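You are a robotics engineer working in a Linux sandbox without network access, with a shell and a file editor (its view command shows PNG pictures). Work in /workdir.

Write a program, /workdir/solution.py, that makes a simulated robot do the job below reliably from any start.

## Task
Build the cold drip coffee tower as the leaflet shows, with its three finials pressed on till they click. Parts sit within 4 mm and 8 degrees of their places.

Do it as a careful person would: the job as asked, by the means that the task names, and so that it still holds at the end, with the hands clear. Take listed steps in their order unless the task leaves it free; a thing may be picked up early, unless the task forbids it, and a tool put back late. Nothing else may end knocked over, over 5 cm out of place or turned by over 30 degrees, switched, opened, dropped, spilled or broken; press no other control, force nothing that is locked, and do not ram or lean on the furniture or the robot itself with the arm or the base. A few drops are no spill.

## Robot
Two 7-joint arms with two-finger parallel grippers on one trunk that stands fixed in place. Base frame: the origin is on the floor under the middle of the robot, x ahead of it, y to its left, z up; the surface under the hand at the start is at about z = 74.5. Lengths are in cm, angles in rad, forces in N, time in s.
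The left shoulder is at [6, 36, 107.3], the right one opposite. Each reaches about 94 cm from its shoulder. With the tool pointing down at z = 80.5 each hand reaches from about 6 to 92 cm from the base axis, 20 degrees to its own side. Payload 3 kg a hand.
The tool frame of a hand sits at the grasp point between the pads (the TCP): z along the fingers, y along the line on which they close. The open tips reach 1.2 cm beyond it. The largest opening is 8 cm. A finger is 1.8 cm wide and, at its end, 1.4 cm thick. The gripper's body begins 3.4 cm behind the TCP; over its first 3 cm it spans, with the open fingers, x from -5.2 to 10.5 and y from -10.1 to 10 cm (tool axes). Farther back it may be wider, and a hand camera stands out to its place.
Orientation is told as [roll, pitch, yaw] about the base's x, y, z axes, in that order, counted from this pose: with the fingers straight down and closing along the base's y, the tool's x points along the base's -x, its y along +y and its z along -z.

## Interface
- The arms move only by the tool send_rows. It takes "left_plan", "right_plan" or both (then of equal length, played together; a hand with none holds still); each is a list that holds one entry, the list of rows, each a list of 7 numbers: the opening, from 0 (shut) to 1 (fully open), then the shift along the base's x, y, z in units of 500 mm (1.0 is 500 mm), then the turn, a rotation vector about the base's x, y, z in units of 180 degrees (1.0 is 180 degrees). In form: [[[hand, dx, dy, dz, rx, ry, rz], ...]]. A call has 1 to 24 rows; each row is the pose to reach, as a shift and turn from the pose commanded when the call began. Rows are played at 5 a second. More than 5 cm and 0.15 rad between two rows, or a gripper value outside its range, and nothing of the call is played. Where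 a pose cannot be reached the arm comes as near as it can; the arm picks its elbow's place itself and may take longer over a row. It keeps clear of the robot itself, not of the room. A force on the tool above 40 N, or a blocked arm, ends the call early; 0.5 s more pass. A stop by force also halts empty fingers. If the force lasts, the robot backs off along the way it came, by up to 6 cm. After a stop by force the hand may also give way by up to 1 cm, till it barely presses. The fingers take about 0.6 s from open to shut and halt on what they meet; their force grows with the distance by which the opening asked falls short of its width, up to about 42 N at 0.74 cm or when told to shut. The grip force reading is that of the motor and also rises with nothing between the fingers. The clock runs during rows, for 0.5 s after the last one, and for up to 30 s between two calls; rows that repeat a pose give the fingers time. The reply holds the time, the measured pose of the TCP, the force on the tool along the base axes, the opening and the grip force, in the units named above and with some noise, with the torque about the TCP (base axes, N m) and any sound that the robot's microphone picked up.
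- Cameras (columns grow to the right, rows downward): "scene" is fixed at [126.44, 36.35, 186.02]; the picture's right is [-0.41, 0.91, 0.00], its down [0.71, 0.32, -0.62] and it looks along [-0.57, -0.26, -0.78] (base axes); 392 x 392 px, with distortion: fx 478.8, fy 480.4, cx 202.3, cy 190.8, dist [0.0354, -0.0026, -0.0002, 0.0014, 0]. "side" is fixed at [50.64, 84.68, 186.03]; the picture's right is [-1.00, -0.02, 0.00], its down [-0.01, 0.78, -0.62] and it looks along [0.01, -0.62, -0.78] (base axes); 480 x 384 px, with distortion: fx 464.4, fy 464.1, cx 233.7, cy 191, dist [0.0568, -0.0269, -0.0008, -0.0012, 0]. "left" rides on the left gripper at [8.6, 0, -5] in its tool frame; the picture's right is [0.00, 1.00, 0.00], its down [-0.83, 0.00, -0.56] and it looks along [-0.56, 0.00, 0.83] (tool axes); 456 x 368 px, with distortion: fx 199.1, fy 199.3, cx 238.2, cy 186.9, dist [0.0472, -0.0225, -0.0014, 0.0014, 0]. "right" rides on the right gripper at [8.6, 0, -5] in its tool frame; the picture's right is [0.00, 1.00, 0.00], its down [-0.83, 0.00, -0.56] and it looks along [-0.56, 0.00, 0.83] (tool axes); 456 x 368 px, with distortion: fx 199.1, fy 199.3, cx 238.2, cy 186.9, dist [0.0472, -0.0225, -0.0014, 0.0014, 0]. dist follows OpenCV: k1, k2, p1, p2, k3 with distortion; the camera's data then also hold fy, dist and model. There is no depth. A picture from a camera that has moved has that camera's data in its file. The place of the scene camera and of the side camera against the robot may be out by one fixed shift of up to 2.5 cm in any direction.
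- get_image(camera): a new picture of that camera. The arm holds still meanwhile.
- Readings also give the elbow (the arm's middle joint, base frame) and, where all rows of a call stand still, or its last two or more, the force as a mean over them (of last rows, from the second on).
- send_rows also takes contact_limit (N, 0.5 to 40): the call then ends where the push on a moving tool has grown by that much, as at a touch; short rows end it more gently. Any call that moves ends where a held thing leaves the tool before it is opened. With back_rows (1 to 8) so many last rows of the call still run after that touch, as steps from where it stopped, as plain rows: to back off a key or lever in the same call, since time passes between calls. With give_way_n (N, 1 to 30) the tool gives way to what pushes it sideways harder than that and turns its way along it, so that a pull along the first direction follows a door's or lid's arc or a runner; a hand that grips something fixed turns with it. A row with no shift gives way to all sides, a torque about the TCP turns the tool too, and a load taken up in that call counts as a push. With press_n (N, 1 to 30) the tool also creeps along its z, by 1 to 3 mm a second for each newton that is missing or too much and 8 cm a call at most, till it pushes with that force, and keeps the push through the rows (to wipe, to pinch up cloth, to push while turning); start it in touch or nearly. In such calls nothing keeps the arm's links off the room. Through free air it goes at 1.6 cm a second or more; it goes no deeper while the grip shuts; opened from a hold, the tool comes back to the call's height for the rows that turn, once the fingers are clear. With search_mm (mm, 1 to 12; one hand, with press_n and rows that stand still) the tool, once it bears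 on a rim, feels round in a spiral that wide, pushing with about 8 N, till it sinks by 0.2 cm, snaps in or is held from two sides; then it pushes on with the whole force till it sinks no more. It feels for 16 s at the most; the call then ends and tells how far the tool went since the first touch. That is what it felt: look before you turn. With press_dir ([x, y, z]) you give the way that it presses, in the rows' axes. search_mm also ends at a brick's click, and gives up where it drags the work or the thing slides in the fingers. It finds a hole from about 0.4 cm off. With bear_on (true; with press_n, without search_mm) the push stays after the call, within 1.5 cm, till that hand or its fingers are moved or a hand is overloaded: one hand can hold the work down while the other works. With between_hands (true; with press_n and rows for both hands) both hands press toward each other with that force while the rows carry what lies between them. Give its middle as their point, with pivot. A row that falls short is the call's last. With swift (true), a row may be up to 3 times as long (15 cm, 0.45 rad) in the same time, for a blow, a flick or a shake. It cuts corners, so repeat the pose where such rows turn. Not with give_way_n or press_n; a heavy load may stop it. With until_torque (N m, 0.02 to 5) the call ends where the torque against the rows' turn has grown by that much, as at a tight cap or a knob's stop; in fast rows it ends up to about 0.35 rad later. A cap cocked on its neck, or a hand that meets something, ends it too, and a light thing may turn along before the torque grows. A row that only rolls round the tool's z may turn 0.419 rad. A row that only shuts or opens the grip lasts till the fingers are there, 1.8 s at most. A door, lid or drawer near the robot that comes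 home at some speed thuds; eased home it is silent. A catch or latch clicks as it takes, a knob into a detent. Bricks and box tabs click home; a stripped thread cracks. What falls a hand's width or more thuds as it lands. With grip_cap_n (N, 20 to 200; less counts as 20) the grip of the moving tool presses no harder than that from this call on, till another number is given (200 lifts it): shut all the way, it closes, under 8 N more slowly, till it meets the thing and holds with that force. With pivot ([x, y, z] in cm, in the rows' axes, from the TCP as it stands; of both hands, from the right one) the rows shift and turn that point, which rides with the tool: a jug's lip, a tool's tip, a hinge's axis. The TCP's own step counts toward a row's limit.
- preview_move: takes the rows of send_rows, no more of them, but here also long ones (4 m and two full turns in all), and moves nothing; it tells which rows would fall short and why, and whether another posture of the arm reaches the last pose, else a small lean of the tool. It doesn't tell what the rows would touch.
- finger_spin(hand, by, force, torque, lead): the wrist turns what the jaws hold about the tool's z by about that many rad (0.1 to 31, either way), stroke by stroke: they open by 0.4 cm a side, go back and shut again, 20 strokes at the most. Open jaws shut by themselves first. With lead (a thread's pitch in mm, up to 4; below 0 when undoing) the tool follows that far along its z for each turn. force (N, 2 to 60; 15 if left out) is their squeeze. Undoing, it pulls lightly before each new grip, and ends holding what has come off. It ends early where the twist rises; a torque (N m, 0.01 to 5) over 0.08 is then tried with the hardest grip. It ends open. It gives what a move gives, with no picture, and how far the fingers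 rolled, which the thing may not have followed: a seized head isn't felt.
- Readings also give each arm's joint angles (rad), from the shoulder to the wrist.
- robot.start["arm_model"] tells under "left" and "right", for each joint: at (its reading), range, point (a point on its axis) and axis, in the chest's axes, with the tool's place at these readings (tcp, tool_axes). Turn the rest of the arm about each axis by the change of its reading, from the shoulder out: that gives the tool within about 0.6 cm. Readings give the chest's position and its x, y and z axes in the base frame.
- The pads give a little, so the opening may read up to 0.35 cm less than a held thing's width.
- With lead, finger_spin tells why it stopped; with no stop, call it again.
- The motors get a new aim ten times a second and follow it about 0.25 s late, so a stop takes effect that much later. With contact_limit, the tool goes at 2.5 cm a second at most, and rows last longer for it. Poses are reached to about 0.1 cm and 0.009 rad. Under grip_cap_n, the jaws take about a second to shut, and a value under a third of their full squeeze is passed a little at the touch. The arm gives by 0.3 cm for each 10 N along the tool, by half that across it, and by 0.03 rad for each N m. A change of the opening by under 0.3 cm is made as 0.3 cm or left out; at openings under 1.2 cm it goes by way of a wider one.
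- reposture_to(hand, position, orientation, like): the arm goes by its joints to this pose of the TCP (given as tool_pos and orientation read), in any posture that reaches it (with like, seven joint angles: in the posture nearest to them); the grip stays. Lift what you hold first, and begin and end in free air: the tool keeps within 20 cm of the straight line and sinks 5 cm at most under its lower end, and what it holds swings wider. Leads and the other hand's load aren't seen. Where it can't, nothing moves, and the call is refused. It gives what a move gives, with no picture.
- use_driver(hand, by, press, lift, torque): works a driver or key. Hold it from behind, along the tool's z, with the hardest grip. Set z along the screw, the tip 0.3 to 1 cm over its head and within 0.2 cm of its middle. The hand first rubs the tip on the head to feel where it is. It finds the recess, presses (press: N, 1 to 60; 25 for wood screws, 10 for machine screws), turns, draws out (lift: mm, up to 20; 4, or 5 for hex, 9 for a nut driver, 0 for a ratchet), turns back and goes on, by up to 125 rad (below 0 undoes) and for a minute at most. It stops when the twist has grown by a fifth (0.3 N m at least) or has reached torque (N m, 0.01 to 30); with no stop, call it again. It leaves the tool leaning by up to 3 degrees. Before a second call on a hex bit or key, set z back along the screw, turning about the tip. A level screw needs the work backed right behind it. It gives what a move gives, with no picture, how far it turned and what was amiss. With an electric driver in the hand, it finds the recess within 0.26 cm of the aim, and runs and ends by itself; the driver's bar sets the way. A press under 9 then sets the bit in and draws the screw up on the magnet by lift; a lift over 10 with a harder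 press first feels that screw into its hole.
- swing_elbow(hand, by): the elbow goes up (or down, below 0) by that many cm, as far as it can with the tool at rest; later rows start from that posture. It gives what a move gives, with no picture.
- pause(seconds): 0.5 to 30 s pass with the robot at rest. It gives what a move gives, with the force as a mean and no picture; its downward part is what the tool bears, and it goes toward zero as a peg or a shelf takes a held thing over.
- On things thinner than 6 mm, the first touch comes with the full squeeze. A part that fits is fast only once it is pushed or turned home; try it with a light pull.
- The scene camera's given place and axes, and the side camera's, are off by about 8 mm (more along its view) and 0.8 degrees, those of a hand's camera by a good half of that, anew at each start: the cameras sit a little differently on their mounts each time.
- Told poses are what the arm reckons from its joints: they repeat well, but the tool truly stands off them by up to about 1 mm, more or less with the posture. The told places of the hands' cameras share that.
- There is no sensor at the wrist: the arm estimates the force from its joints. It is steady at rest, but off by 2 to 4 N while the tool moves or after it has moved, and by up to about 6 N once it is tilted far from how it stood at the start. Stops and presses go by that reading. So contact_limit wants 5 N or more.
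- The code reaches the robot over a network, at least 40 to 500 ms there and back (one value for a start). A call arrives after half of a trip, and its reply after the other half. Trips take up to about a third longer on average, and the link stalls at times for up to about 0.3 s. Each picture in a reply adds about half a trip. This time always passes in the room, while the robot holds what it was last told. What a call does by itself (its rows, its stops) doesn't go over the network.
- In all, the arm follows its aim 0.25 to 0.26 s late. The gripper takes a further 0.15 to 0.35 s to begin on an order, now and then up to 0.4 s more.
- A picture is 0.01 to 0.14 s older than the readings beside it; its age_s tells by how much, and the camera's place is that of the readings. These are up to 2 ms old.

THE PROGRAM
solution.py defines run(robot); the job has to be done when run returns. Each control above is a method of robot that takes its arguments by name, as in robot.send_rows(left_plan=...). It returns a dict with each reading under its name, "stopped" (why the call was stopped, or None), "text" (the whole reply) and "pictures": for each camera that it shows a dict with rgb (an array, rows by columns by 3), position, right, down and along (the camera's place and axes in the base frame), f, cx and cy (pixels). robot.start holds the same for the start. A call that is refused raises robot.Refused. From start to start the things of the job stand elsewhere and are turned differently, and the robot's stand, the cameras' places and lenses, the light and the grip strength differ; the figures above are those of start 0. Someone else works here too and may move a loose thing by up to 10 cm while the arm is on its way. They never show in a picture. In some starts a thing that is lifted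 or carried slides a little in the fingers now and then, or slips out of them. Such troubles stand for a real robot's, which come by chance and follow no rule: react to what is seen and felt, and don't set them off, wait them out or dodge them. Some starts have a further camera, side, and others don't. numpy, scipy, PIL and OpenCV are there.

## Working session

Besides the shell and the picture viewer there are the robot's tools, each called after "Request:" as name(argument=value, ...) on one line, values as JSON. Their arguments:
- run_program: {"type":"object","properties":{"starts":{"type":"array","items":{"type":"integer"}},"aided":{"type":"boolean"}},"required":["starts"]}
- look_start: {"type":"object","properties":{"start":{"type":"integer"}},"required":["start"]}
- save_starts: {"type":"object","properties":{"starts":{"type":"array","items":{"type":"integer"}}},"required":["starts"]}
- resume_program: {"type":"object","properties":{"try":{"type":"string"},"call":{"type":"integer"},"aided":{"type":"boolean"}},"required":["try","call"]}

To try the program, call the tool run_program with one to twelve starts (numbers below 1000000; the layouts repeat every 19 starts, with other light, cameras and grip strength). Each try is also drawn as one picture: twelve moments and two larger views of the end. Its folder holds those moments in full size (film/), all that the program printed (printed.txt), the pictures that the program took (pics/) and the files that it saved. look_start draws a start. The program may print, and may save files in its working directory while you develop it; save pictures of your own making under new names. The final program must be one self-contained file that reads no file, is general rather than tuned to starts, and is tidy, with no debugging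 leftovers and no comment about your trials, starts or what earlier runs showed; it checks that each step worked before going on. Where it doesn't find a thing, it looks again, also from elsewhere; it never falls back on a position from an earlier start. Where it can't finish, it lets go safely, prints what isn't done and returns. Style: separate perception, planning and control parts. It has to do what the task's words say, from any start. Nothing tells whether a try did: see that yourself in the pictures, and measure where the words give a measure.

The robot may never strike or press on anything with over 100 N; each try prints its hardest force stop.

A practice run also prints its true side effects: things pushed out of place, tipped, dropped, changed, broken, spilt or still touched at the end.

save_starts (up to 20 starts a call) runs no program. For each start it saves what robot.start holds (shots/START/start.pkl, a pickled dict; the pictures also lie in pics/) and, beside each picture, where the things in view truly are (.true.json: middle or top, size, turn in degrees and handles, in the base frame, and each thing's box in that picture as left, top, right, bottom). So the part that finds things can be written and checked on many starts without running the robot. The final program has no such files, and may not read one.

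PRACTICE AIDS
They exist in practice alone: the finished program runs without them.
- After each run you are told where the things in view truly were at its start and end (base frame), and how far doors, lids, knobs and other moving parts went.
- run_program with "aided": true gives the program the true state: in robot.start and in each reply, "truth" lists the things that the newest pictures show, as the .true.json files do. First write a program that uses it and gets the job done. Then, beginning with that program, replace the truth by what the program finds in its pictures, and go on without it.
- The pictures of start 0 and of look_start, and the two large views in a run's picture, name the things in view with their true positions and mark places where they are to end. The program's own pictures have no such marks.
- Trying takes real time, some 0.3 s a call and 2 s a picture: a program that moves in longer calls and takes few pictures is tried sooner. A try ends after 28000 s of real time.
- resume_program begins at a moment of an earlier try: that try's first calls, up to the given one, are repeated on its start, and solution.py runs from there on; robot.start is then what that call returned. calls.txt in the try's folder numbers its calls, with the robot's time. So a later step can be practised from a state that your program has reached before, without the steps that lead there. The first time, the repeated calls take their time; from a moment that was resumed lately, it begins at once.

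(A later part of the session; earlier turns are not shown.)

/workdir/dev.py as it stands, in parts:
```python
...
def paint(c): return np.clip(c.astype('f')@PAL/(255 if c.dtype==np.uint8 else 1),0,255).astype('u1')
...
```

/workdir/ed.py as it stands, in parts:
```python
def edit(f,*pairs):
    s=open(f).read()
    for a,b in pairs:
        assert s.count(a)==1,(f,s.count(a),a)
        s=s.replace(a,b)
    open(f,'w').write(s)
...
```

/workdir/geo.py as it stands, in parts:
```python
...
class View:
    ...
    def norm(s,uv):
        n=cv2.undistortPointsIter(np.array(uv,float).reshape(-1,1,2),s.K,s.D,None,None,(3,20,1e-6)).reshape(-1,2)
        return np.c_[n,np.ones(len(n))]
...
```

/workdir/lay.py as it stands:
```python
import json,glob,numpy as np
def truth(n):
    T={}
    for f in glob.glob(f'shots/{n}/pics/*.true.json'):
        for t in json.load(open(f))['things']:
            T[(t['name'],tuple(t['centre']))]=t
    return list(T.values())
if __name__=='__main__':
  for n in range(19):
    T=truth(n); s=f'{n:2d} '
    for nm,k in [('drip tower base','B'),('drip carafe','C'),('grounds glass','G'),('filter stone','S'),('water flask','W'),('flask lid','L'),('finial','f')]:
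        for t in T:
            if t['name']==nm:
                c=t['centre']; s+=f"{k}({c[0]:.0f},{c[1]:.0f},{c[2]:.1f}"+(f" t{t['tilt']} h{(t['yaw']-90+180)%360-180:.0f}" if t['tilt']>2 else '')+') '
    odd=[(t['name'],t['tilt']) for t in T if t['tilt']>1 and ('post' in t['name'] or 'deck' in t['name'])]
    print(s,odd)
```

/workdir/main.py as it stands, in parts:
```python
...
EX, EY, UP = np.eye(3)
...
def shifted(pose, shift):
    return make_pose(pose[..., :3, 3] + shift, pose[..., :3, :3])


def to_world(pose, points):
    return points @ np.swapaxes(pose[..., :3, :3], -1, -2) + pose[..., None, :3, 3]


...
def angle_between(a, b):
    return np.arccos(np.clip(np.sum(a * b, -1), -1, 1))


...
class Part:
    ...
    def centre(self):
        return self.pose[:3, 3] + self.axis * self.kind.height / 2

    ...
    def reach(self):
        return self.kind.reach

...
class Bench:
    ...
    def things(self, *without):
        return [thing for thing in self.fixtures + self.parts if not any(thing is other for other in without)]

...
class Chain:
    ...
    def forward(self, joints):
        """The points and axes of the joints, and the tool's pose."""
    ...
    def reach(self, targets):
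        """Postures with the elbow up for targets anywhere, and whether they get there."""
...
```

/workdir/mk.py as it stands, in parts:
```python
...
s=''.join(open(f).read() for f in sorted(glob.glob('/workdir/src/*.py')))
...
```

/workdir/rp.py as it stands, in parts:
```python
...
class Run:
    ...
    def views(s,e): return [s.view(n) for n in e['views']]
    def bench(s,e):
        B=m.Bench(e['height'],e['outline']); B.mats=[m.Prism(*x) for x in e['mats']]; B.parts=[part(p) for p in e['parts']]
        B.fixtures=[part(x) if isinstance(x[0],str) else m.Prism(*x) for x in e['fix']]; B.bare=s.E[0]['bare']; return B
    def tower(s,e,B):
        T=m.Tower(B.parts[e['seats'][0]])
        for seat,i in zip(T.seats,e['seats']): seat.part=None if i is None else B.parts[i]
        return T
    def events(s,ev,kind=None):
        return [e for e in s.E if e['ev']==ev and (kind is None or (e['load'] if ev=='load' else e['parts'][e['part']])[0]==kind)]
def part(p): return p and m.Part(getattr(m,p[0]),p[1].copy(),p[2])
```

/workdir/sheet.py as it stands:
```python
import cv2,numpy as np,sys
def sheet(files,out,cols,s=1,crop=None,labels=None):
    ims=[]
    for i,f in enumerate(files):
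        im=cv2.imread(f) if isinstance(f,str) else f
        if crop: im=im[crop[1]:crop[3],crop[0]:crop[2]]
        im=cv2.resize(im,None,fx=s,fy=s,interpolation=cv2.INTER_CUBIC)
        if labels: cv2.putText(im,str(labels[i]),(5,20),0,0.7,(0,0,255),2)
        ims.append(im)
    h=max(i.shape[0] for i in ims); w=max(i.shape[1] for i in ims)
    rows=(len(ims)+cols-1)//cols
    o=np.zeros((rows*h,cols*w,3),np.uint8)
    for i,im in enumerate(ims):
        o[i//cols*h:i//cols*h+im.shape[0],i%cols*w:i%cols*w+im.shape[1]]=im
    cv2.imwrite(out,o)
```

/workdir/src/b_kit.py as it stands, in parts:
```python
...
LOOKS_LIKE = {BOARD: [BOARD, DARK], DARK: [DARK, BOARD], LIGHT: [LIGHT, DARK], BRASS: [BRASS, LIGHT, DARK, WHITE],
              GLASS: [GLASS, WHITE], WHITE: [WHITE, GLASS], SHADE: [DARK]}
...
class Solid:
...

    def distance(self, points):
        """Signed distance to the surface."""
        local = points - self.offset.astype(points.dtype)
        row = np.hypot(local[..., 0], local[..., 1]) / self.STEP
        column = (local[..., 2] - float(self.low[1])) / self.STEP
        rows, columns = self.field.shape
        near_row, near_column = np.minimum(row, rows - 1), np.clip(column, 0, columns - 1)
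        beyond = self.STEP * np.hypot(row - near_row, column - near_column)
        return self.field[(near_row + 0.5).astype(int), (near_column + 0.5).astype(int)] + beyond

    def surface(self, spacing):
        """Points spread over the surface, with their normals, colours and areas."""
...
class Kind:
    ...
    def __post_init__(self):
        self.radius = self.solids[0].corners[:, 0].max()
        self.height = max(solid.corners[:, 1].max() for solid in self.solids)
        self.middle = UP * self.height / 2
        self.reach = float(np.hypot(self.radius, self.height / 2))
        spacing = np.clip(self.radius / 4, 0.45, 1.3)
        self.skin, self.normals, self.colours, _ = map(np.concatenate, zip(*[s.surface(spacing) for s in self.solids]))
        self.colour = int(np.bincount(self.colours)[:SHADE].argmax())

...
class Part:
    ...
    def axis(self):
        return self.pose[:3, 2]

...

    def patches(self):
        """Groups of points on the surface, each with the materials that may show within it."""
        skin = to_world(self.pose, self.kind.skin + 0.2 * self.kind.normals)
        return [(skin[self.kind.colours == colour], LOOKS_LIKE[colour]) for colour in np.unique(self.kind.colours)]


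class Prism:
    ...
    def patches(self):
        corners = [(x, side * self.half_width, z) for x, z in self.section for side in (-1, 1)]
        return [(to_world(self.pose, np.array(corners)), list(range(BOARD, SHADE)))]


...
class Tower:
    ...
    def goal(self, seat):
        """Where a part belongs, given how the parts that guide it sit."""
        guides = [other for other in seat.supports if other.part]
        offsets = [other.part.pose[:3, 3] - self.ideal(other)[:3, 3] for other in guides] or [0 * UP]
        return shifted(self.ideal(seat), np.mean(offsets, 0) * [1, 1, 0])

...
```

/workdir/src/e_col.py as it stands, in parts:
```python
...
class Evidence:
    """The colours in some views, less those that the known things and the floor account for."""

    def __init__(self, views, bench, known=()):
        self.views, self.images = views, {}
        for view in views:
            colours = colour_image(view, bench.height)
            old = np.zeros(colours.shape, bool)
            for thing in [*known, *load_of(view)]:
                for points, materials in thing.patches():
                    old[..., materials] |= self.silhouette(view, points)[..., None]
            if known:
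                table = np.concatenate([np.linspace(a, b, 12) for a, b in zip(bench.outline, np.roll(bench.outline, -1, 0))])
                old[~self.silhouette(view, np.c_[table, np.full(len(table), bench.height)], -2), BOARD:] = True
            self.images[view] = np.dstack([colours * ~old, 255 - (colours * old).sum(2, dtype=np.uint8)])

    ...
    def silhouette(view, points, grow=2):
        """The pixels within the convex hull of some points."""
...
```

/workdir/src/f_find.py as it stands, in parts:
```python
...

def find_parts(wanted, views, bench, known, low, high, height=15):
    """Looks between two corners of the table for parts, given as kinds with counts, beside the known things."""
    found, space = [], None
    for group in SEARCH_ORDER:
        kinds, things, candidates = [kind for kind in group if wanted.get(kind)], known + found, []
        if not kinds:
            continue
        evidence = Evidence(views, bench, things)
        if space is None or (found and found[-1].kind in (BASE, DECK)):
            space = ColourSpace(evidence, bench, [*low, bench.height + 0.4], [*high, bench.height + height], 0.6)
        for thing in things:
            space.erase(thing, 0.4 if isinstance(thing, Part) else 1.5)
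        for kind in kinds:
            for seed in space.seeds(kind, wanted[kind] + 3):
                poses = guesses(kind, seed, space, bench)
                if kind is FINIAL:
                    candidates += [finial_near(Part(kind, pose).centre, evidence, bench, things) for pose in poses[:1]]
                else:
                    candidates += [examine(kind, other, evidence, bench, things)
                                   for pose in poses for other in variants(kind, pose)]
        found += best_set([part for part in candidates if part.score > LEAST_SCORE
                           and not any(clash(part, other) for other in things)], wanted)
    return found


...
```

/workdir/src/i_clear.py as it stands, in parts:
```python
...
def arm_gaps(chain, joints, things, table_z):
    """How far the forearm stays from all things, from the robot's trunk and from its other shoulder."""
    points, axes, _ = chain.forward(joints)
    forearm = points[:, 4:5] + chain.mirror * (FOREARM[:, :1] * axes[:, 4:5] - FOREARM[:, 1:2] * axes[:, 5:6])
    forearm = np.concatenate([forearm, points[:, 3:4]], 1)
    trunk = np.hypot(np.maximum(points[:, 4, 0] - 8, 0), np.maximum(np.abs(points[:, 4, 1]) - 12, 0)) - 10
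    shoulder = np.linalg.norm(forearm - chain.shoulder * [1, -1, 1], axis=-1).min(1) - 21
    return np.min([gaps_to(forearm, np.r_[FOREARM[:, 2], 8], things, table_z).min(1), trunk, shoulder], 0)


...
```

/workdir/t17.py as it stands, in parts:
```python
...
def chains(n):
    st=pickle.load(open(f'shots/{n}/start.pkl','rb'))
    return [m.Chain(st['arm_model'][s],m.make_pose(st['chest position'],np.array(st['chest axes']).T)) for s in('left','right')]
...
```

```bash
cd /workdir && export OMP_NUM_THREADS=1 && cat rp.py t17.py lg.sh ed.py && cat > t34.py <<'E'
from rp import *
from t17 import chains
C=chains(9)
for d in ['012_start8','012_start5','012_start6']:
    R=Run(d)
    for e in R.events('inspect'):
        l=R.V[e['views'][0]-1]; c=C[l['side']=='right']; q=l['joints']; t=c.forward(q[None])[2]
        e_,ab=c.reach(t)
        if np.abs(q-e_[0]).max()>1.3: print(d,l['n'],l['side'],q,e_[0],ab,t[0,:3,3],t[0,:3,2])
E
python t34.py
```

```text
from dev import *
import glob,functools
class Run:
    def __init__(s,d):
        s.d='runs/'+d; s.L=pickle.load(open(s.d+'/log.pkl','rb')); s.V=[l for l in s.L if l['ev']=='view']; s.E=[l for l in s.L if l['ev'] not in('view','play')]
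        s.F=sorted([f for f in glob.glob(s.d+'/pics/*.png') if not os.path.basename(f).startswith('000')],key=lambda f:int(os.path.basename(f).split('_')[0]))
        assert len(s.F)>=len(s.V),(len(s.F),len(s.V))
    def view(s,n):
        l=s.V[n]; v=m.View(dict(l['pic'],rgb=np.ascontiguousarray(cv2.imread(s.F[n])[...,::-1])),l['mount'],l['gap'],part(l['load'])); v.n=n; v.truth=l['truth']; v.side=l['side']; return v
    def views(s,e): return [s.view(n) for n in e['views']]
    def bench(s,e):
        B=m.Bench(e['height'],e['outline']); B.mats=[m.Prism(*x) for x in e['mats']]; B.parts=[part(p) for p in e['parts']]
        B.fixtures=[part(x) if isinstance(x[0],str) else m.Prism(*x) for x in e['fix']]; B.bare=s.E[0]['bare']; return B
    def tower(s,e,B):
        T=m.Tower(B.parts[e['seats'][0]])
        for seat,i in zip(T.seats,e['seats']): seat.part=None if i is None else B.parts[i]
        return T
    def events(s,ev,kind=None):
        return [e for e in s.E if e['ev']==ev and (kind is None or (e['load'] if ev=='load' else e['parts'][e['part']])[0]==kind)]
def part(p): return p and m.Part(getattr(m,p[0]),p[1].copy(),p[2])
from dev import *
import time,sys
def bench(n):
    f=f'cache/b{n}.pkl'
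    if not os.path.exists(f):
        S=survey(n);B=m.survey_bench(S['left']+S['right'],74.5)
        names={k:getattr(m,k) for k in dir(m) if isinstance(getattr(m,k),m.Kind)}
        for p in B.parts+B.fixtures:
            if isinstance(p,m.Part): p.kind=[k for k in names if names[k] is p.kind][0]
        pickle.dump(B,open(f,'wb'))
    B=pickle.load(open(f,'rb'))
    for p in B.parts+B.fixtures:
        if isinstance(p,m.Part): p.kind=getattr(m,p.kind)
    return B
def chains(n):
    st=pickle.load(open(f'shots/{n}/start.pkl','rb'))
    return [m.Chain(st['arm_model'][s],m.make_pose(st['chest position'],np.array(st['chest axes']).T)) for s in('left','right')]
def desc(mv,p):
    if not np.isfinite(mv.cost): return 'NONE'
    g=m.inverse(p.pose)@mv.take
    return f"{'LR'[mv.arm]} c{mv.cost:.1f} lean{np.degrees(m.angle_between(mv.take[:3,2],-m.UP)):.0f} sl{np.degrees(m.angle_between(g[:3,2],-m.UP)):.0f}"+' BALL'*mv.as_ball+('' if mv.seat else f' REST{mv.goal[:3,3]} ax{mv.goal[:3,2]}')
if __name__=='__main__':
  for k in m.CONTENTS:
    if k is not m.BASE: print(k.name,len(m.grips_of(k)[0]),end='; ')
  print()
  for n in map(int,sys.argv[1:]):
    B=bench(n);C=chains(n);T=m.Tower([p for p in B.parts if p.kind is m.BASE][0]);print('start',n,len(B.bare))
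    for p in B.parts:
        if p.kind in(m.SHORT_POST,m.LONG_POST,m.DECK,m.LID) or (p.kind is m.FINIAL and p.axis[2]>.9): p.pose=m.pose_from(p.kind,p.centre,m.UP) if not p.kind.keyed else p.pose
    for step in T.steps:
        for _ in step:
            free=[s for s in step if not s.part]
            p=max([p for p in B.parts if p.kind is step[0].kind and p not in T.parts()],key=lambda p:p.centre[1])
            t=time.time();mv=m.Planner(p,free,T,B,C,[0,0],[]).best()
            if mv.cost>5 or p.axis[2]<.9 or time.time()-t>2: print('  ',p.kind.name,p.centre,p.axis,desc(mv,p),'%.1fs'%(time.time()-t),flush=True)
            s=mv.seat or free[0]; p.pose=T.goal(s); s.part=p
#!/bin/bash
# usage: lg.sh dir [grep pattern]
grep -v "as much as was asked" runs/$1/dev.txt | grep -v "send_rows  \['stops so far[^']*'\]" | sed 's/; the commanded pose is now the measured one//; s/stopped in row//' | grep -E "${2:-.}" | cut -c1-${3:-170}
def edit(f,*pairs):
    s=open(f).read()
    for a,b in pairs:
        assert s.count(a)==1,(f,s.count(a),a)
        s=s.replace(a,b)
    open(f,'w').write(s)
def between(f,a,b,new):
    s=open(f).read(); i=s.index(a); j=s.index(b,i) if b else len(s)
    open(f,'w').write(s[:i]+new+s[j:])
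012_start8 67 left [-1.09 -0.2   1.71  2.62  0.41  0.53  1.46] [0.51 0.02 0.04 2.64 0.01 0.49 1.74] [ True] [42.37 13.61 87.91] [-0.01 -0.   -1.  ]
012_start8 184 left [-1.24 -0.8   2.23  1.89  0.82  0.89  0.88] [ 0.98  0.53  0.09  1.94 -0.07  0.68  1.43] [ True] [ 35.69 -18.53  84.88] [-0.  0. -1.]
012_start8 184 left [-1.24 -0.8   2.23  1.89  0.82  0.89  0.88] [ 0.98  0.53  0.09  1.94 -0.07  0.68  1.43] [ True] [ 35.69 -18.53  84.88] [-0.  0. -1.]
012_start8 191 left [ 0.91 -1.18 -2.11  2.52 -0.51  0.64  1.38] [-0.73  0.45 -0.12  2.45  1.12  1.05  0.25] [ True] [38.77 56.38 77.44] [ 0.39 -0.68 -0.62]
012_start8 191 left [ 0.91 -1.18 -2.11  2.52 -0.51  0.64  1.38] [-0.73  0.45 -0.12  2.45  1.12  1.05  0.25] [ True] [38.77 56.38 77.44] [ 0.39 -0.68 -0.62]
012_start8 198 left [ 0.88 -1.2  -2.05  2.6  -1.47  0.65 -0.69] [-0.51  0.31 -0.06  2.61  1.33  0.45 -2.62] [ True] [38.9  55.96 77.14] [ 0.29 -0.3  -0.91]
012_start8 198 left [ 0.88 -1.2  -2.05  2.6  -1.47  0.65 -0.69] [-0.51  0.31 -0.06  2.61  1.33  0.45 -2.62] [ True] [38.9  55.96 77.14] [ 0.29 -0.3  -0.91]
012_start8 205 left [ 0.87 -1.22 -2.06  2.57 -1.21  0.68 -0.88] [-0.57  0.33 -0.08  2.58  1.17  0.63 -2.51] [ True] [38.65 56.15 77.15] [ 0.28 -0.43 -0.86]
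012_start8 205 left [ 0.87 -1.22 -2.06  2.57 -1.21  0.68 -0.88] [-0.57  0.33 -0.08  2.58  1.17  0.63 -2.51] [ True] [38.65 56.15 77.15] [ 0.28 -0.43 -0.86]
012_start8 217 left [ 1.97 -0.38 -1.17  2.21 -0.38  1.11 -1.08] [ 0.65 -0.14  0.06  2.23  0.01  1.05 -1.38] [ True] [ 43.79   3.18 106.93] [-0.  0. -1.]
012_start5 163 right [-2.26 -1.19  2.26  1.43  1.03  0.95 -0.26] [ 0.23  0.91 -0.    1.5  -0.02  0.68  0.24] [ True] [ 76.02 -19.96  77.12] [ 0.06 -0.   -1.  ]
012_start5 163 right [-2.26 -1.19  2.26  1.43  1.03  0.95 -0.26] [ 0.23  0.91 -0.    1.5  -0.02  0.68  0.24] [ True] [ 76.02 -19.96  77.12] [ 0.06 -0.   -1.  ]
012_start6 205 right [-0.67 -0.88  1.46  2.4  -0.18  0.29 -1.82] [ 0.82 -0.04  0.12  2.28 -1.39  0.9  -1.09] [ True] [ 47.66   3.53 107.8 ] [ 0.86 -0.13 -0.5 ]
```

```bash
cd /workdir && ./lg.sh 012_start5 . 200 | grep -n -A28 "PICK finial" | sed -n 1,90p | cut -c1-200; for d in runs/012*; do echo $d; grep -B3 -i "heard" $d/dev.txt | grep -E "left |heard" | cut -c1-200 | tail -7; done
```

```text
10:169s c106 p31 PICK finial right c15.5 rest lean 15 slant 75
11-172s c108 p32   confirm [57.02 -3.57 75.53] err[0.02 0.03 0.03] t90.0/88 s0.71
12-176s c111 p32   gap 1.84 q [ 0.24  0.73  0.42  1.74 -0.52  1.   -0.29]
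13-183s c115 p33   load [ 0. -0.  0.] [ 0.   -0.01 -0.  ] s0.45
14-185s c117 p34   load [ 0.   -0.    0.01] [ 0.   -0.01 -0.  ] s0.49
15-186s c118 p34   over [ 41.95 -41.94  76.7 ] err[0.05 0.06 0.1 ] t90.1/89 s0.49 lean 16
16-188s c119 p34   left 0.02
17-191s c121 p34 PUTBY finial [ 41.93 -41.95  75.49] [ 0.7  -0.71 -0.  ]
18-199s c130 p37 inspect finial 3 [42.85 -7.69 76.52] err[0.05 0.01 0.02] t0.0/0 s0.62 moved 0.1
19-208s c133 p37   elbow [ 0.02 -0.81 -0.55  2.56 -0.4   1.34 -0.28] [-0.19 -0.74 -0.39  2.57 -0.27  1.29 -0.41] [ 0.04 -0.01 -0.04]
20-216s c142 p40 inspect carafe 3 [48.72 30.78 79.26] err[-0.18 -0.12 -0.04] t0.0/0 s0.40 moved 0.1
21-219s c145 p41   confirm [48.71 30.82 79.42] err[-0.19 -0.08  0.12] t0.0/0 s0.40
22-219s c145 p41 PICK carafe left c2.2 seat lean 0 slant 0
23-224s c148 p42   confirm [48.72 30.82 79.41] err[-0.18 -0.08  0.11] t0.0/0 s0.40
24-228s c150 p42   gap 5.88 q [ 0.39  0.14 -0.25  2.62  0.08  0.38 -0.72]
25-235s c159 p45   load [-0.   -0.    0.01] [ 0.06 -0.01  0.  ] s0.63
26-235s c159 p45   tower True 0.67 ['[50.45  9.79 76.4 ] err[-0.25 -0.11  0.1 ] t0.0/0 s0.63 dyaw0.1']
27-237s c161 p46   load [-0. -0. -0.] [ 0.04 -0.01  0.  ] s0.64
28-237s c161 p46   tower True 0.66 ['[50.45  9.79 76.4 ] err[-0.25 -0.11  0.1 ] t0.0/0 s0.63 dyaw0.1']
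29-238s c162 p46   over [50.42  9.72 81.77] err[-0.28 -0.08  0.07] t0.0/0 s0.64 lean 0
30-240s c163 p46   left 0.10
31-247s c169 p48 SEATED carafe [50.4   9.7  80.55] err[-0.3  -0.1   0.05] t0.0/0 s0.63 cpu 60
32-254s c175 p50 inspect short post 2 [62.8  27.88 81.94] err[-0.2  -0.12  0.14] t0.0/0 s0.69 moved 0.1
33-259s c179 p51   confirm [62.79 27.88 81.94] err[-0.21 -0.12  0.14] t0.0/0 s0.69
34-259s c179 p51 PICK short post left c1.9 seat lean 0 slant 0
35-263s c181 p52   confirm [62.8  27.88 81.94] err[-0.2  -0.12  0.14] t0.0/0 s0.69
36-266s c183 p52   gap 2.0 q [ 0.31  0.33 -0.17  2.13  0.08  0.69 -0.96]
37-274s c192 p55   load [-0.01 -0.   -0.02] [ 0.01 -0.02  0.  ] s0.74
38-274s c192 p55   tower True 0.65 ['[50.47  9.78 76.37] err[-0.23 -0.12  0.07] t0.0/0 s0.63 dyaw-0.1']
--
168:765s c559 p161 PICK finial right c17.4 ball lean 0 slant 90
169-768s c561 p162   confirm [ 37.23 -11.64  75.4 ] err[-5.57 -3.94 -1.1 ] t90.0/0 s0.73
170-772s c564 p162   gap 1.84 q [-1.15 -0.52  2.02  2.63  1.09  0.53 -0.1 ]
171-775s c567 p163   load [ 0.11  0.   -0.44] [-0.01  3.31 -0.  ] s0.44
172-778s c569 p164   load [-0.  0. -0.] [-0. -0.  0.] s0.30
173-779s c570 p164   over [ 76.07 -20.04  76.71] err[ 33.27 -12.34   0.21] t0.0/0 s0.30 lean 4
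174-781s c571 p164   left 0.27
175-784s c573 p164 PUTBY finial [ 76.09 -20.03  75.81] [-0.   -0.01  1.  ]
176-794s c582 p167 inspect finial 3 [ 41.83 -41.99  75.4 ] err[ 0.03 -0.09 -0.1 ] t90.0/88 s0.65 moved 0.1
177-798s c585 p168   confirm [ 41.84 -41.99  75.41] err[ 0.04 -0.09 -0.09] t90.0/88 s0.65
178-798s c585 p168 inspect finial 4 [ 41.84 -41.99  75.41] err[ 0.04 -0.09 -0.09] t90.0/88 s0.65 moved 0.0
179:798s c585 p168 PICK finial right c7.7 seat lean 15 slant 75
180-801s c587 p169   confirm [ 41.84 -42.    75.44] err[ 0.04 -0.1  -0.06] t90.0/88 s0.65
181-806s c590 p169   gap 1.86 q [-2.03 -0.64  1.93  2.56  1.04  0.92 -0.21]
182-815s c595 p170   elbow [-0.81  0.4   1.23  2.1   0.97  1.3  -2.15] [-0.53  0.24  0.9   2.09  1.1   1.43 -2.21] [-0.04  0.01 -0.01]
183-819s c601 p172   load [-0.05  0.   -0.01] [-0.   -2.7   0.01] s0.53
184-819s c601 p172   tower True 0.43 ['[52.09  3.9  94.93] err[-0.21 -0.    0.03] t0.0/0 s0.50']
185-821s c603 p173   load [-0.  0.  0.] [-0.  0.  0.] s0.41
186-821s c603 p173   tower True 0.49 ['[52.33  3.95 94.92] err[0.03 0.05 0.02] t0.0/0 s0.50']
187-822s c604 p173   over [ 52.37   4.04 103.65] err[0.37 0.14 0.05] t0.0/1 s0.41 lean 72
188-824s c605 p173   left 0.06
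189-830s c611 p175 SEATED finial [ 52.36   3.95 102.19] err[ 0.06 -0.05 -0.01] t0.0/0 s0.62 cpu 126
190-838s c616 p176   left 0.03
191-841s c617 p176     send_rows  ['heard: snap'] [52.38, 4.1, 104.33] [-0.9, -5.9, 29.4] 0.0
192-860s c630 p179 inspect finial 3 [42.57 -7.73 76.68] err[-0.23 -0.03  0.18] t0.0/0 s0.71 moved 0.3
193-864s c634 p180   confirm [42.56 -7.73 76.67] err[-0.24 -0.03  0.17] t0.0/0 s0.71
194-864s c634 p180 inspect finial 4 [42.56 -7.73 76.67] err[-0.24 -0.03  0.17] t0.0/0 s0.74 moved 0.0
195:864s c634 p180 PICK finial left c3.7 seat lean 0 slant 0
196-867s c636 p181   confirm [42.56 -7.73 76.68] err[-0.24 -0.03  0.18] t0.0/0 s0.71
197-871s c639 p181   gap 1.8 q [ 0.52  0.49  0.34  2.14 -0.31  0.55 -0.23]
198-879s c648 p184   load [-0.17 -0.    0.05] [ 0.01 -4.69 -0.  ] s0.84
199-879s c648 p184   tower True 0.65 ['[44.46 11.41 95.05] err[-0.24 -0.09  0.05] t0.0/0 s0.67']
200-881s c650 p185   load [0. 0. 0.] [-0.  0. -0.] s0.74
201-881s c650 p185   tower True 0.66 ['[44.45 11.42 95.05] err[-0.25 -0.08  0.05] t0.0/0 s0.67']
202-882s c651 p185   over [ 44.36  11.41 103.72] err[-0.34 -0.09  0.02] t0.0/5 s0.74 lean 5
203-885s c652 p185   left -0.01
204-890s c658 p187 SEATED finial [ 44.46  11.44 102.28] err[-0.14 -0.06  0.08] t0.0/0 s0.76 cpu 132
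205-897s c663 p188   left 0.02
206-899s c664 p188     send_rows  ['heard: snap'] [44.8, 11.29, 104.34] [0.2, 1.8, 30.5] 0.0
207-915s c676 p191 inspect finial 3 [ 76.27 -20.04  75.42] err[ 23.87 -23.94 -26.68] t90.0/0 s0.73 moved 0.4
208-924s c680 p192   confirm [ 76.25 -20.06  75.44] err[ 23.85 -23.96 -26.66] t90.0/0 s0.73
209-924s c680 p192 inspect finial 4 [ 76.25 -20.06  75.44] err[ 23.85 -23.96 -26.66] t90.0/0 s0.65 moved 0.0
210:924s c680 p192 PICK finial right c10.5 seat lean 15 slant 75
211-927s c682 p193   confirm [ 76.24 -20.08  75.47] err[ 23.84 -23.98 -26.63] t90.0/0 s0.73
212-932s c685 p193   gap 1.84 q [-0.34  0.89  0.62  1.7  -0.97  0.58 -2.31]
213-933s c686 p193   elbow [-0.34  0.89  0.62  1.7  -0.97  0.58 -2.31] [-0.07  0.79  0.31  1.74 -0.6   0.44 -2.51] [-0.02  0.03 -0.01]
214-939s c690 p194   elbow [ 0.06  1.1   0.89  0.85  0.48  1.89 -1.78] [ 0.18  1.01  0.56  0.82  0.74  1.96 -1.87] [-0.07  0.05  0.05]
215-942s c696 p196   load [-0.04  0.    0.02] [-0.01 -2.08  0.01] s0.59
216-942s c696 p196   tower True 0.50 ['[55.13 14.31 94.94] err[-0.07  0.01  0.04] t0.0/0 s0.50']
217-944s c698 p197   load [-0.02  0.    0.44] [-0.   -1.26  0.  ] s0.57
218-944s c698 p197   tower True 0.49 ['[55.13 14.3  94.94] err[-0.07  0.    0.04] t0.0/0 s0.50']
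219-945s c699 p197   over [ 55.06  14.23 103.61] err[ 2.66 10.33  1.51] t0.0/0 s0.57 lean 72
220-947s c700 p197   left 0.71
221-951s c701 p197     send_rows  5 (right hand): it sank and bears again, or is held from two sides; the com ['the right tool went since the first touch: [0.22, -0.12, -0.65]'] [56.16, 13.67, 102.94]
222-952s c702 p197   over [ 55.28  14.15 102.59] err[ 2.88 10.25  0.49] t1.0/0 s0.57 lean 73
223-954s c703 p197   left 0.05
224-956s c705 p197     send_rows  ['right hand out of reach, approached as far as the arm can: row 4 (row 4: the arm is stretched; short by 0.6 cm and 0.0 rad)'] [58.3, 12.37, 103.74] [2.1, -1.6, -1.0
225-956s c706 p198 NOWAY right [ 58.38  12.32 103.7 ] [ 48.24   9.49 108.73] [ 0.  0. -1.] [ 0.3   1.27  0.6   0.5   0.61  1.97 -1.85]
226-956s c706 p198 NOWAY right [ 58.38  12.32 103.7 ] [ 61.25   8.24 107.22] [ 0.  0. -1.] [ 0.3   1.27  0.6   0.5   0.61  1.97 -1.85]
227-956s c706 p198 NOWAY right [ 58.38  12.32 103.7 ] [ 55.18   7.84 111.42] [-0.83  0.48 -0.3 ] [ 0.3   1.27  0.6   0.5   0.61  1.97 -1.85]
runs/012_start1
runs/012_start14
760s c555 p162   left 0.00
762s c556 p162     send_rows  ['heard: snap'] [43.71, -3.33, 104.34] [-1.1, -2.1, 29.8] 0.0
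814s c599 p174   left 0.08
816s c600 p174     send_rows  ['heard: snap'] [49.22, 5.94, 104.3] [-0.9, -1.4, 31.2] 0.0
889s c646 p186   left 0.05
892s c647 p186     send_rows  ['heard: snap'] [38.51, 6.21, 104.34] [-2.2, -1.1, 29.6] 0.0
runs/012_start16
693s c516 p149   left 0.05
696s c517 p149     send_rows  ['heard: snap'] [59.99, 5.41, 104.33] [0.1, -0.9, 29.4] 0.0
749s c561 p161   left 0.06
752s c562 p161     send_rows  ['heard: snap'] [51.06, 11.62, 104.32] [0.5, 0.3, 30.6] 0.0
808s c608 p173     send_rows stopped in row 15 (left hand): the force on the tool changed by as much as was asked; the  [] [60.74, 15.92, 104.44] [1.2, 0.5, 0.2] 0.0
808s c608 p173   left 0.06
811s c609 p173     send_rows  ['heard: snap'] [61.02, 15.79, 104.29] [1.1, 4.7, 31.9] 0.0
runs/012_start3
889s c662 p189   left -0.62
890s c663 p189     send_rows  ['heard: thud'] [61.05, -52.37, 85.27] [0.6, 2.8, 2.1] 3.96
892s c664 p189     send_rows  ['heard: thud, thud'] [61.1, -52.45, 88.48] [1.1, 2.6, 2.9] 3.96
1052s c793 p226   left 0.07
1054s c794 p226     send_rows  ['heard: snap'] [57.29, -7.09, 104.31] [0.8, -0.6, 29.6] 0.0
1109s c837 p238   left 0.03
1111s c838 p238     send_rows  ['heard: snap'] [65.14, 0.28, 104.22] [1.6, 0.9, 29.6] 0.0
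runs/012_start5
838s c616 p176   left 0.03
841s c617 p176     send_rows  ['heard: snap'] [52.38, 4.1, 104.33] [-0.9, -5.9, 29.4] 0.0
897s c663 p188     send_rows stopped in row 14 (left hand): the force on the tool changed by as much as was asked; the  [] [44.71, 11.36, 104.44] [1.0, 1.2, 2.5] 0.0
897s c663 p188   left 0.02
899s c664 p188     send_rows  ['heard: snap'] [44.8, 11.29, 104.34] [0.2, 1.8, 30.5] 0.0
runs/012_start6
976s c567 p164     send_rows  ['heard: snap'] [63.18, 11.31, 104.29] [0.7, 1.6, 29.9] 0.0
1041s c610 p176     send_rows stopped in row 15 (left hand): the force on the tool changed by as much as was asked; the  [] [53.46, 6.4, 104.47] [2.5, 0.2, 1.7] 0.0
1041s c610 p176   left 0.10
1044s c611 p176     send_rows  ['heard: snap'] [53.57, 6.31, 104.31] [1.1, 0.3, 28.8] 0.0
1111s c654 p188     send_rows stopped in row 15 (left hand): the force on the tool changed by as much as was asked; the  [] [53.76, 16.97, 104.47] [1.8, -0.1, 2.1] 0.0
1111s c654 p188   left 0.09
1114s c655 p188     send_rows  ['heard: snap'] [53.89, 16.93, 104.31] [0.7, 0.6, 29.9] 0.0
runs/012_start8
737s c530 p158     send_rows  ['heard: snap'] [35.06, -2.18, 104.38] [-0.7, -2.0, 29.3] 0.0
828s c594 p176     send_rows stopped in row 13 (left hand): the force on the tool changed by as much as was asked; the  [] [34.16, 8.06, 104.46] [0.3, -0.5, 1.8] 0.0
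828s c594 p176   left 0.03
831s c595 p176     send_rows  ['heard: snap'] [34.29, 7.89, 104.31] [-1.6, 1.6, 31.0] 0.0
1096s c762 p218     send_rows stopped in row 14 (left hand): the force on the tool changed by as much as was asked; the  [] [43.78, 3.16, 104.47] [0.3, 0.7, 1.7] 0.0
1096s c762 p218   left 0.04
1099s c763 p218     send_rows  ['heard: snap'] [43.92, 3.02, 104.32] [-0.8, 1.7, 30.5] 0.0
runs/012_start9
```

```bash
cd /workdir && ./lg.sh 012_start5 . 260 | sed -n 227,262p | cut -c1-240
```

```text
956s c706 p198 NOWAY right [ 58.38  12.32 103.7 ] [ 55.18   7.84 111.42] [-0.83  0.48 -0.3 ] [ 0.3   1.27  0.6   0.5   0.61  1.97 -1.85]
956s c706 p198 NOWAY right [ 58.38  12.32 103.7 ] [ 52.09  18.61 108.73] [ 0.  0. -1.] [ 0.3   1.27  0.6   0.5   0.61  1.97 -1.85]
956s c706 p198 NOWAY right [ 58.38  12.32 103.7 ] [ 58.2    6.77 109.11] [ 0.  0. -1.] [ 0.3   1.27  0.6   0.5   0.61  1.97 -1.85]
956s c706 p198 NOWAY right [ 58.38  12.32 103.7 ] [ 56.38  16.83 107.68] [ 0.  0. -1.] [ 0.3   1.27  0.6   0.5   0.61  1.97 -1.85]
956s c706 p198 SEATED finial [ 55.33  14.12 102.21] err[ 2.93 10.22  0.11] t0.0/0 s0.45 cpu 141
959s c707 p198 NOWAY right [ 58.39  12.32 103.65] [ 55.33  14.12 106.96] [ 0.  0. -1.] [ 0.31  1.3   0.6   0.46  0.61  1.99 -1.84]
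959s c707 p198 NOWAY right [ 58.39  12.32 103.65] [ 55.33  14.12 106.96] [ 0.  0. -1.] [ 0.31  1.3   0.6   0.46  0.61  1.99 -1.84]
959s c707 p198 NOWAY right [ 58.39  12.32 103.65] [ 55.33  14.12 106.96] [ 0.  0. -1.] [ 0.31  1.3   0.6   0.46  0.61  1.99 -1.84]
959s c707 p198 NOWAY right [ 58.39  12.32 103.65] [ 55.33  14.12 106.96] [ 0.  0. -1.] [ 0.31  1.3   0.6   0.46  0.61  1.99 -1.84]
976s c714 p199   left 0.25
986s c720 p199     send_rows  3 (left hand): the force on the tool passed its limit at 41 N (the readings [] [55.87, 13.93, 104.6] [0.0, 2.4, 4.4] 0.0
988s c721 p199 MISHAP a finial did not click
993s c725 p200   left 0.27
1003s c731 p200     send_rows  3 (left hand): the force on the tool passed its limit at 40 N (the readings [] [55.98, 14.01, 104.6] [1.8, 2.0, 5.7] 0.0
1004s c732 p200 MISHAP a finial did not click
1016s c738 p201   left 0.24
1024s c743 p201     send_rows  3 (left hand): the force on the tool passed its limit at 40 N (the readings [] [55.98, 14.0, 104.6] [1.9, 2.8, 5.7] 0.0
1026s c744 p201 MISHAP a finial did not click
1037s c750 p202   left 0.26
1048s c756 p202     send_rows  5 (left hand): the force on the tool passed its limit at 42 N (the readings [] [55.96, 13.96, 104.6] [2.4, 1.1, 4.3] 0.0
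1049s c757 p202 MISHAP a finial did not click
1060s c763 p203   left 0.26
1071s c769 p203     send_rows  5 (left hand): the force on the tool passed its limit at 42 N (the readings [] [55.97, 14.02, 104.61] [2.3, 2.2, 5.4] 0.0
1072s c770 p203 MISHAP a finial did not click
1084s c776 p204   left 0.25
1095s c783 p204     send_rows  2 (left hand): the force on the tool passed its limit at 42 N (the readings [] [55.98, 13.99, 104.58] [1.5, 0.9, 4.7] 0.0
1097s c784 p204 MISHAP a finial did not click
1108s c790 p205   left 0.25
1118s c796 p205     send_rows  3 (left hand): the force on the tool passed its limit at 40 N (the readings [] [55.86, 13.94, 104.6] [0.3, 0.0, 5.7] 0.0
1120s c797 p205 MISHAP a finial did not click
1131s c803 p206   left 0.23
1141s c809 p206     send_rows  5 (left hand): the force on the tool passed its limit at 42 N (the readings [] [55.95, 13.96, 104.56] [1.3, 2.3, 4.4] 0.0
1143s c810 p206 MISHAP a finial did not click
1154s c816 p207   left 0.28
1164s c822 p207     send_rows  3 (left hand): the force on the tool passed its limit at 42 N (the readings [] [56.02, 14.04, 104.59] [1.9, 1.6, 4.5] 0.0
1166s c823 p207 MISHAP a finial did not click
```

```bash
cd /workdir && export OMP_NUM_THREADS=1 && cat > e40.py <<'E'
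from ed import edit, between
edit('src/i_clear.py',("axis=-1).min(1) - 21","axis=-1).min(1) - 25.5"))
edit('src/b_kit.py',('''    def patches(self):
        """Groups of points on the surface, each with the materials that may show within it."""
        skin = to_world(self.pose, self.kind.skin + 0.2 * self.kind.normals)
        return [(skin[self.kind.colours == colour], LOOKS_LIKE[colour]) for colour in np.unique(self.kind.colours)]
''','''    def patches(self):
        """Groups of points on the surface, each with the materials that may show within it, the likeliest first."""
        skin = to_world(self.pose, self.kind.skin + 0.2 * self.kind.normals)
        return [(skin[chosen], LOOKS_LIKE[self.kind.colours[chosen][0]]) for chosen in self.kind.patches]
'''),('''        self.skin, self.normals, self.colours, _ = map(np.concatenate, zip(*[s.surface(spacing) for s in self.solids]))
''','''        surfaces = [solid.surface(spacing) for solid in self.solids]
        self.skin, self.normals, self.colours, _ = map(np.concatenate, zip(*surfaces))
        labels = np.concatenate([surface[2] + 10 * k for k, surface in enumerate(surfaces)])
        self.patches = [labels == label for label in np.unique(labels)]  # one for each colour of each solid
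'''),('''    def distance(self, points):
        """How far these points lie from the tower's axis."""''','''    def admit(self, part, seat):
        """Enters a part in a seat if it sits there, and tells whether it does."""
        ideal = Part(seat.kind, self.goal(seat))
        if np.linalg.norm(part.centre - ideal.centre) > 0.4 or angle_between(part.axis, UP) > 0.12:
            return False
        part.pose, seat.part = shifted(ideal.pose, (part.centre - ideal.centre) * [1, 1, 0]), part
        return True

    def distance(self, points):
        """How far these points lie from the tower's axis."""'''))
edit('src/e_col.py',('''    """The colours in some views, less those that the known things and the floor account for."""

    def __init__(self, views, bench, known=()):
''','''    """The colours in some views, less those that the known things and the floor account for.
    Keen evidence keeps all but their own colours, to show what lies on them."""

    def __init__(self, views, bench, known=(), keen=False):
'''),('''                    old[..., materials] |= self.silhouette(view, points)[..., None]
''','''                    materials = materials[:1] if keen and isinstance(thing, Part) else materials
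                    old[..., materials] |= self.silhouette(view, points)[..., None]
'''))
edit('src/f_find.py',('def find_parts(wanted, views, bench, known, low, high, height=15):','def find_parts(wanted, views, bench, known, low, high, height=15, keen=False):'),
('        evidence = Evidence(views, bench, things)\n        if space','        evidence = Evidence(views, bench, things, keen)\n        if space'))
E
python e40.py && python mk.py && ./lg.sh 012_start1 "PICK|MISHAP|SEATED|search|GONE|inspect" 150 | tail -40; grep -n "def guesses" -A32 src/f_find.py | head -5
```

```text
98s c70 p21 inspect base 3 [54.69  3.71 76.28] err[-0.11  0.11 -0.02] t0.0/0 s0.64 dyaw0.4 moved 0.1
109s c79 p24 inspect finial 3 [ 46.18 -12.03  76.48] err[-0.12  0.07 -0.02] t0.0/0 s0.71 moved 0.0
125s c90 p27 inspect carafe 3 [61.97 18.7  79.11] err[0.17 0.1  0.11] t19.6/20 s0.49 moved 0.1
128s c93 p28 PICK carafe left c2.2 seat lean 20 slant 0
154s c116 p35 SEATED carafe [55.01  3.78 80.55] err[0.11 0.18 0.05] t0.0/0 s0.50 cpu 35
162s c122 p37 inspect short post 2 [69.75 22.63 81.92] err[0.15 0.03 0.12] t0.0/0 s0.61 moved 0.1
167s c126 p38 PICK short post left c1.9 seat lean 0 slant 0
196s c150 p45 SEATED short post [52.97  9.66 83.1 ] err[0.17 0.16 0.1 ] t0.0/0 s0.61 cpu 41
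204s c156 p47 inspect short post 2 [69.73 27.19 81.92] err[0.13 0.09 0.12] t0.0/0 s0.69 moved 0.1
207s c159 p48 PICK short post left c1.9 seat lean 0 slant 0
280s c214 p61 MISHAP the short post does not go in
302s c230 p65 inspect short post 2 [44.55 56.26 80.62] err[ 0.05  0.16 -0.18] t0.0/0 s0.63 moved 0.6
306s c233 p66 PICK short post left c1.9 seat lean 0 slant 0
357s c274 p77 MISHAP the short post does not sit in its place
371s c282 p79 inspect short post 2 NONE 
371s c282 p79 MISHAP the short post is not where it was
382s c294 p83 search_near short post ['[69.62 31.6  81.95] err[ 0.12 -0.    0.15] t0.4/0 s0.56', '[52.95  9.64 83.11] err[0.15 0.14 0.11] t0.0/0 s0.61
449s c351 p101 search_table {'short post': 2}
465s c360 p103 inspect short post 2 [69.63 31.69 81.93] err[0.13 0.09 0.13] t0.0/0 s0.71 moved 0.1
469s c364 p104 PICK short post left c1.8 seat lean 0 slant 0
538s c414 p117 MISHAP the short post does not go in
564s c432 p121 inspect short post 2 [41.83 56.77 75.79] err[0.03 0.47 0.29] t86.7/90 s0.43 moved 6.1
573s c436 p122 PICK short post left c5.9 seat lean 30 slant 60
629s c466 p129 SEATED short post [61.28  2.37 83.02] err[ 0.38 -0.03  0.02] t0.0/0 s0.37 cpu 75
698s c525 p147 search_table {'short post': 2}
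776s c585 p165 search_table {'short post': 2}
855s c647 p183 search_table {'short post': 2}
932s c707 p201 search_table {'short post': 2}
1008s c767 p219 search_table {'short post': 2}
1084s c828 p237 search_table {'short post': 2}
1160s c887 p255 search_table {'short post': 2}
1241s c949 p273 search_table {'short post': 2}
1319s c1010 p291 search_table {'short post': 2}
1395s c1069 p309 search_table {'short post': 2}
1475s c1131 p327 search_table {'short post': 2}
1551s c1191 p345 search_table {'short post': 2}
120:def guesses(kind, seed, space, bench):
121-    """Poses near a seed in which the part stands, lies or leans and fills the space of its colours."""
122-    chosen = RANDOM.permutation(np.flatnonzero(kind.colours < SHADE))[:110]
123-    core = kind.skin[chosen] - min(0.3, kind.height / 4) * kind.normals[chosen]
124-    shell = (kind.skin + 1.3 * kind.normals)[RANDOM.permutation(len(kind.skin))[:90]]
```

```bash
cd /workdir && export OMP_NUM_THREADS=1 && cat dev.py | head -70; cat > t35.py <<'E'
from rp import *
import time
R=Run('012_start1')
for e in R.events('find')[:4]:
    B=R.bench(e); V=R.views(e); W={getattr(m,k):v for k,v in e['wanted'].items()}
    T=R.tower(e,B); c=T.foot.part.centre
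    for keen in (False,True):
        t=time.time(); F=m.find_parts(W,V,B,B.things(),c[:2]-13,c[:2]+13,keen=keen)
        print(e['views'][0],len(V),keen,[(p.kind.name,p.centre,p.axis,round(p.score,2)) for p in F],'%.1f'%(time.time()-t))
    print([(t['centre'],t['tilt']) for t in V[-1].truth if t['name']=='short tower post'])
E
python t35.py
```

```text
import main as m,pickle,numpy as np,os,cv2
from lay import truth
np.set_printoptions(precision=2,suppress=True,linewidth=170)
STARTS=(1,2,3,5,6,8,9,10,14,15,16,18)
def survey(n,tags=('survey',)):
    L=pickle.load(open(f'/workdir/runs/009_start{n}/log.pkl','rb')); out={}
    f=f'/workdir/cache/m{n}.pkl'; os.makedirs('/workdir/cache',exist_ok=True)
    if not os.path.exists(f):
        pickle.dump({s:m.calibrate([m.View(l['pic']) for l in L if l['side']==s and l['tag']=='survey'],74.5) for s in('left','right')},open(f,'wb'))
    M=pickle.load(open(f,'rb'))
    return {s:[m.View(l['pic'],M[s][0]) for l in L if l['side']==s and l['tag'] in tags] for s in M}
KINDS={'drip tower base':m.BASE,'drip carafe':m.CARAFE,'short tower post':m.SHORT_POST,'long tower post':m.LONG_POST,'tower deck':m.DECK,'grounds glass':m.GROUNDS_GLASS,'filter stone':m.STONE,'water flask':m.FLASK,'flask lid':m.LID,'finial':m.FINIAL}
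def tpart(t):
    k=KINDS[t['name']];y=np.radians(t['yaw']);tl=np.radians(t['tilt'])
    R=m.turn(m.UP*y)@m.turn(m.EX*tl)@m.turn(m.UP*np.pi/2)
    return m.Part(k,m.make_pose(np.array(t['centre'])-R@k.middle,R))
def tparts(T): return [tpart(t) for t in (T['things'] if isinstance(T,dict) else T) if t['name'] in KINDS]
def crop(view,parts,things=(),size=220,focus=None,pad=1.25):
    p=focus or parts[0]; c=view.project(p.centre[None])[0]; r=max(14,p.reach*pad*view.focal[0]/((p.centre-view.eye)@view.pose[:3,2]))
    s=size/(2*r); A=np.array([[s,0,size/2-s*c[0]],[0,s,size/2-s*c[1]]])
    im=cv2.warpAffine(np.ascontiguousarray(view.rgb[...,::-1]),A,(size,size),flags=cv2.INTER_CUBIC)
    for q in parts:
        pts,_=m.visible_contour([q],np.eye(4),view,[t for t in things if t is not q])
        for u in view.project(pts) if len(pts) else []:
            u=A@[*u,1]; cv2.circle(im,(int(u[0]*16),int(u[1]*16)),10,(255,0,255) if q is p else (255,255,0),-1,cv2.LINE_AA,4)
    return im
def facing(V,p,n):
    o=[v for v in V if v.shows(v.project(p.centre[None]))[0]]
    return sorted(o,key=lambda v:np.linalg.norm(v.eye-p.centre))[:n]
from sheet import sheet

PAL=np.array([[60,90,130],[120,200,200],[160,0,160],[255,0,0],[0,128,255],[0,255,255],[255,255,0],[255,255,255]],'f')
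def paint(c): return np.clip(c.astype('f')@PAL/(255 if c.dtype==np.uint8 else 1),0,255).astype('u1')
def report(B,P):
    s=''
    for k in list(m.CONTENTS)+[m.HOLDER]:
        F=[p for p in B.parts+B.fixtures if getattr(p,'kind',0) is k];s+=k.name[:2]+k.name[-1]+':'
        for p in F:
            d=min([np.linalg.norm(p.centre-q.centre) for q in P if q.kind is k]+[99]);tl=np.degrees(np.arccos(p.axis[2]))
            s+=f'{p.score*100:.0f}'+(f'/{d:.1f}' if .25<d<3 or (d>3 and k not in(m.FINIAL,m.HOLDER)) else '')+(f'/t{tl:.0f}' if tl>5 else '')+' '
        if len(F)<m.CONTENTS.get(k,2): s+='MISSING '
    return s
def dbg(C):
    o=[]
    for p in sorted(C,key=lambda p:-p.score):
        if sum(q.kind is p.kind and np.linalg.norm(q.centre-p.centre)<3 for q in o)<1 and sum(q.kind is p.kind for q in o)<5:o.append(p)
    print(' '.join(f'{p.kind.name[:4]}({p.centre[0]:.0f},{p.centre[1]:.0f},{p.centre[2]:.0f} t{np.degrees(np.arccos(p.axis[2])):.0f}){p.score*100:.0f}' for p in o))
24 3 False [] 0.4
24 3 True [] 0.1
[([69.5, 31.6, 81.8], 0), ([69.6, 27.1, 81.8], 0), ([69.6, 22.6, 81.8], 0)]
63 2 False [] 0.3
63 2 True [] 0.2
[([69.5, 31.6, 81.8], 0), ([44.5, 56.1, 80.8], 0), ([52.8, 9.5, 83.0], 0)]
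77 2 False [] 0.5
77 2 True [] 0.5
[([69.5, 31.6, 81.8], 0), ([58.3, 3.1, 83.4], 26), ([52.8, 9.5, 83.0], 0)]
79 4 False [] 0.7
79 4 True [] 0.7
[([69.5, 31.6, 81.8], 0), ([58.3, 3.1, 83.4], 26), ([52.8, 9.5, 83.0], 0)]
```

```bash
cd /workdir && export OMP_NUM_THREADS=1 && cat > t36.py <<'E'
from rp import *
R=Run('012_start1')
e=R.events('find')[3]; B=R.bench(e); V=R.views(e); ev=m.Evidence(V,B,B.things(),True)
print([(p.kind.name,p.centre) for p in B.parts if np.linalg.norm(p.centre[:2]-[55,4])<12])
im=np.vstack([np.hstack([v.rgb[...,::-1] for v in V]),np.hstack([paint(ev.images[v][...,:8]) for v in V])])
cv2.imwrite('v/a.png',im)
E
python t36.py
```

```text
[('base', array([54.91,  3.7 , 76.41])), ('carafe', array([54.96,  3.75, 80.56])), ('short post', array([52.95,  9.64, 83.11]))]
```

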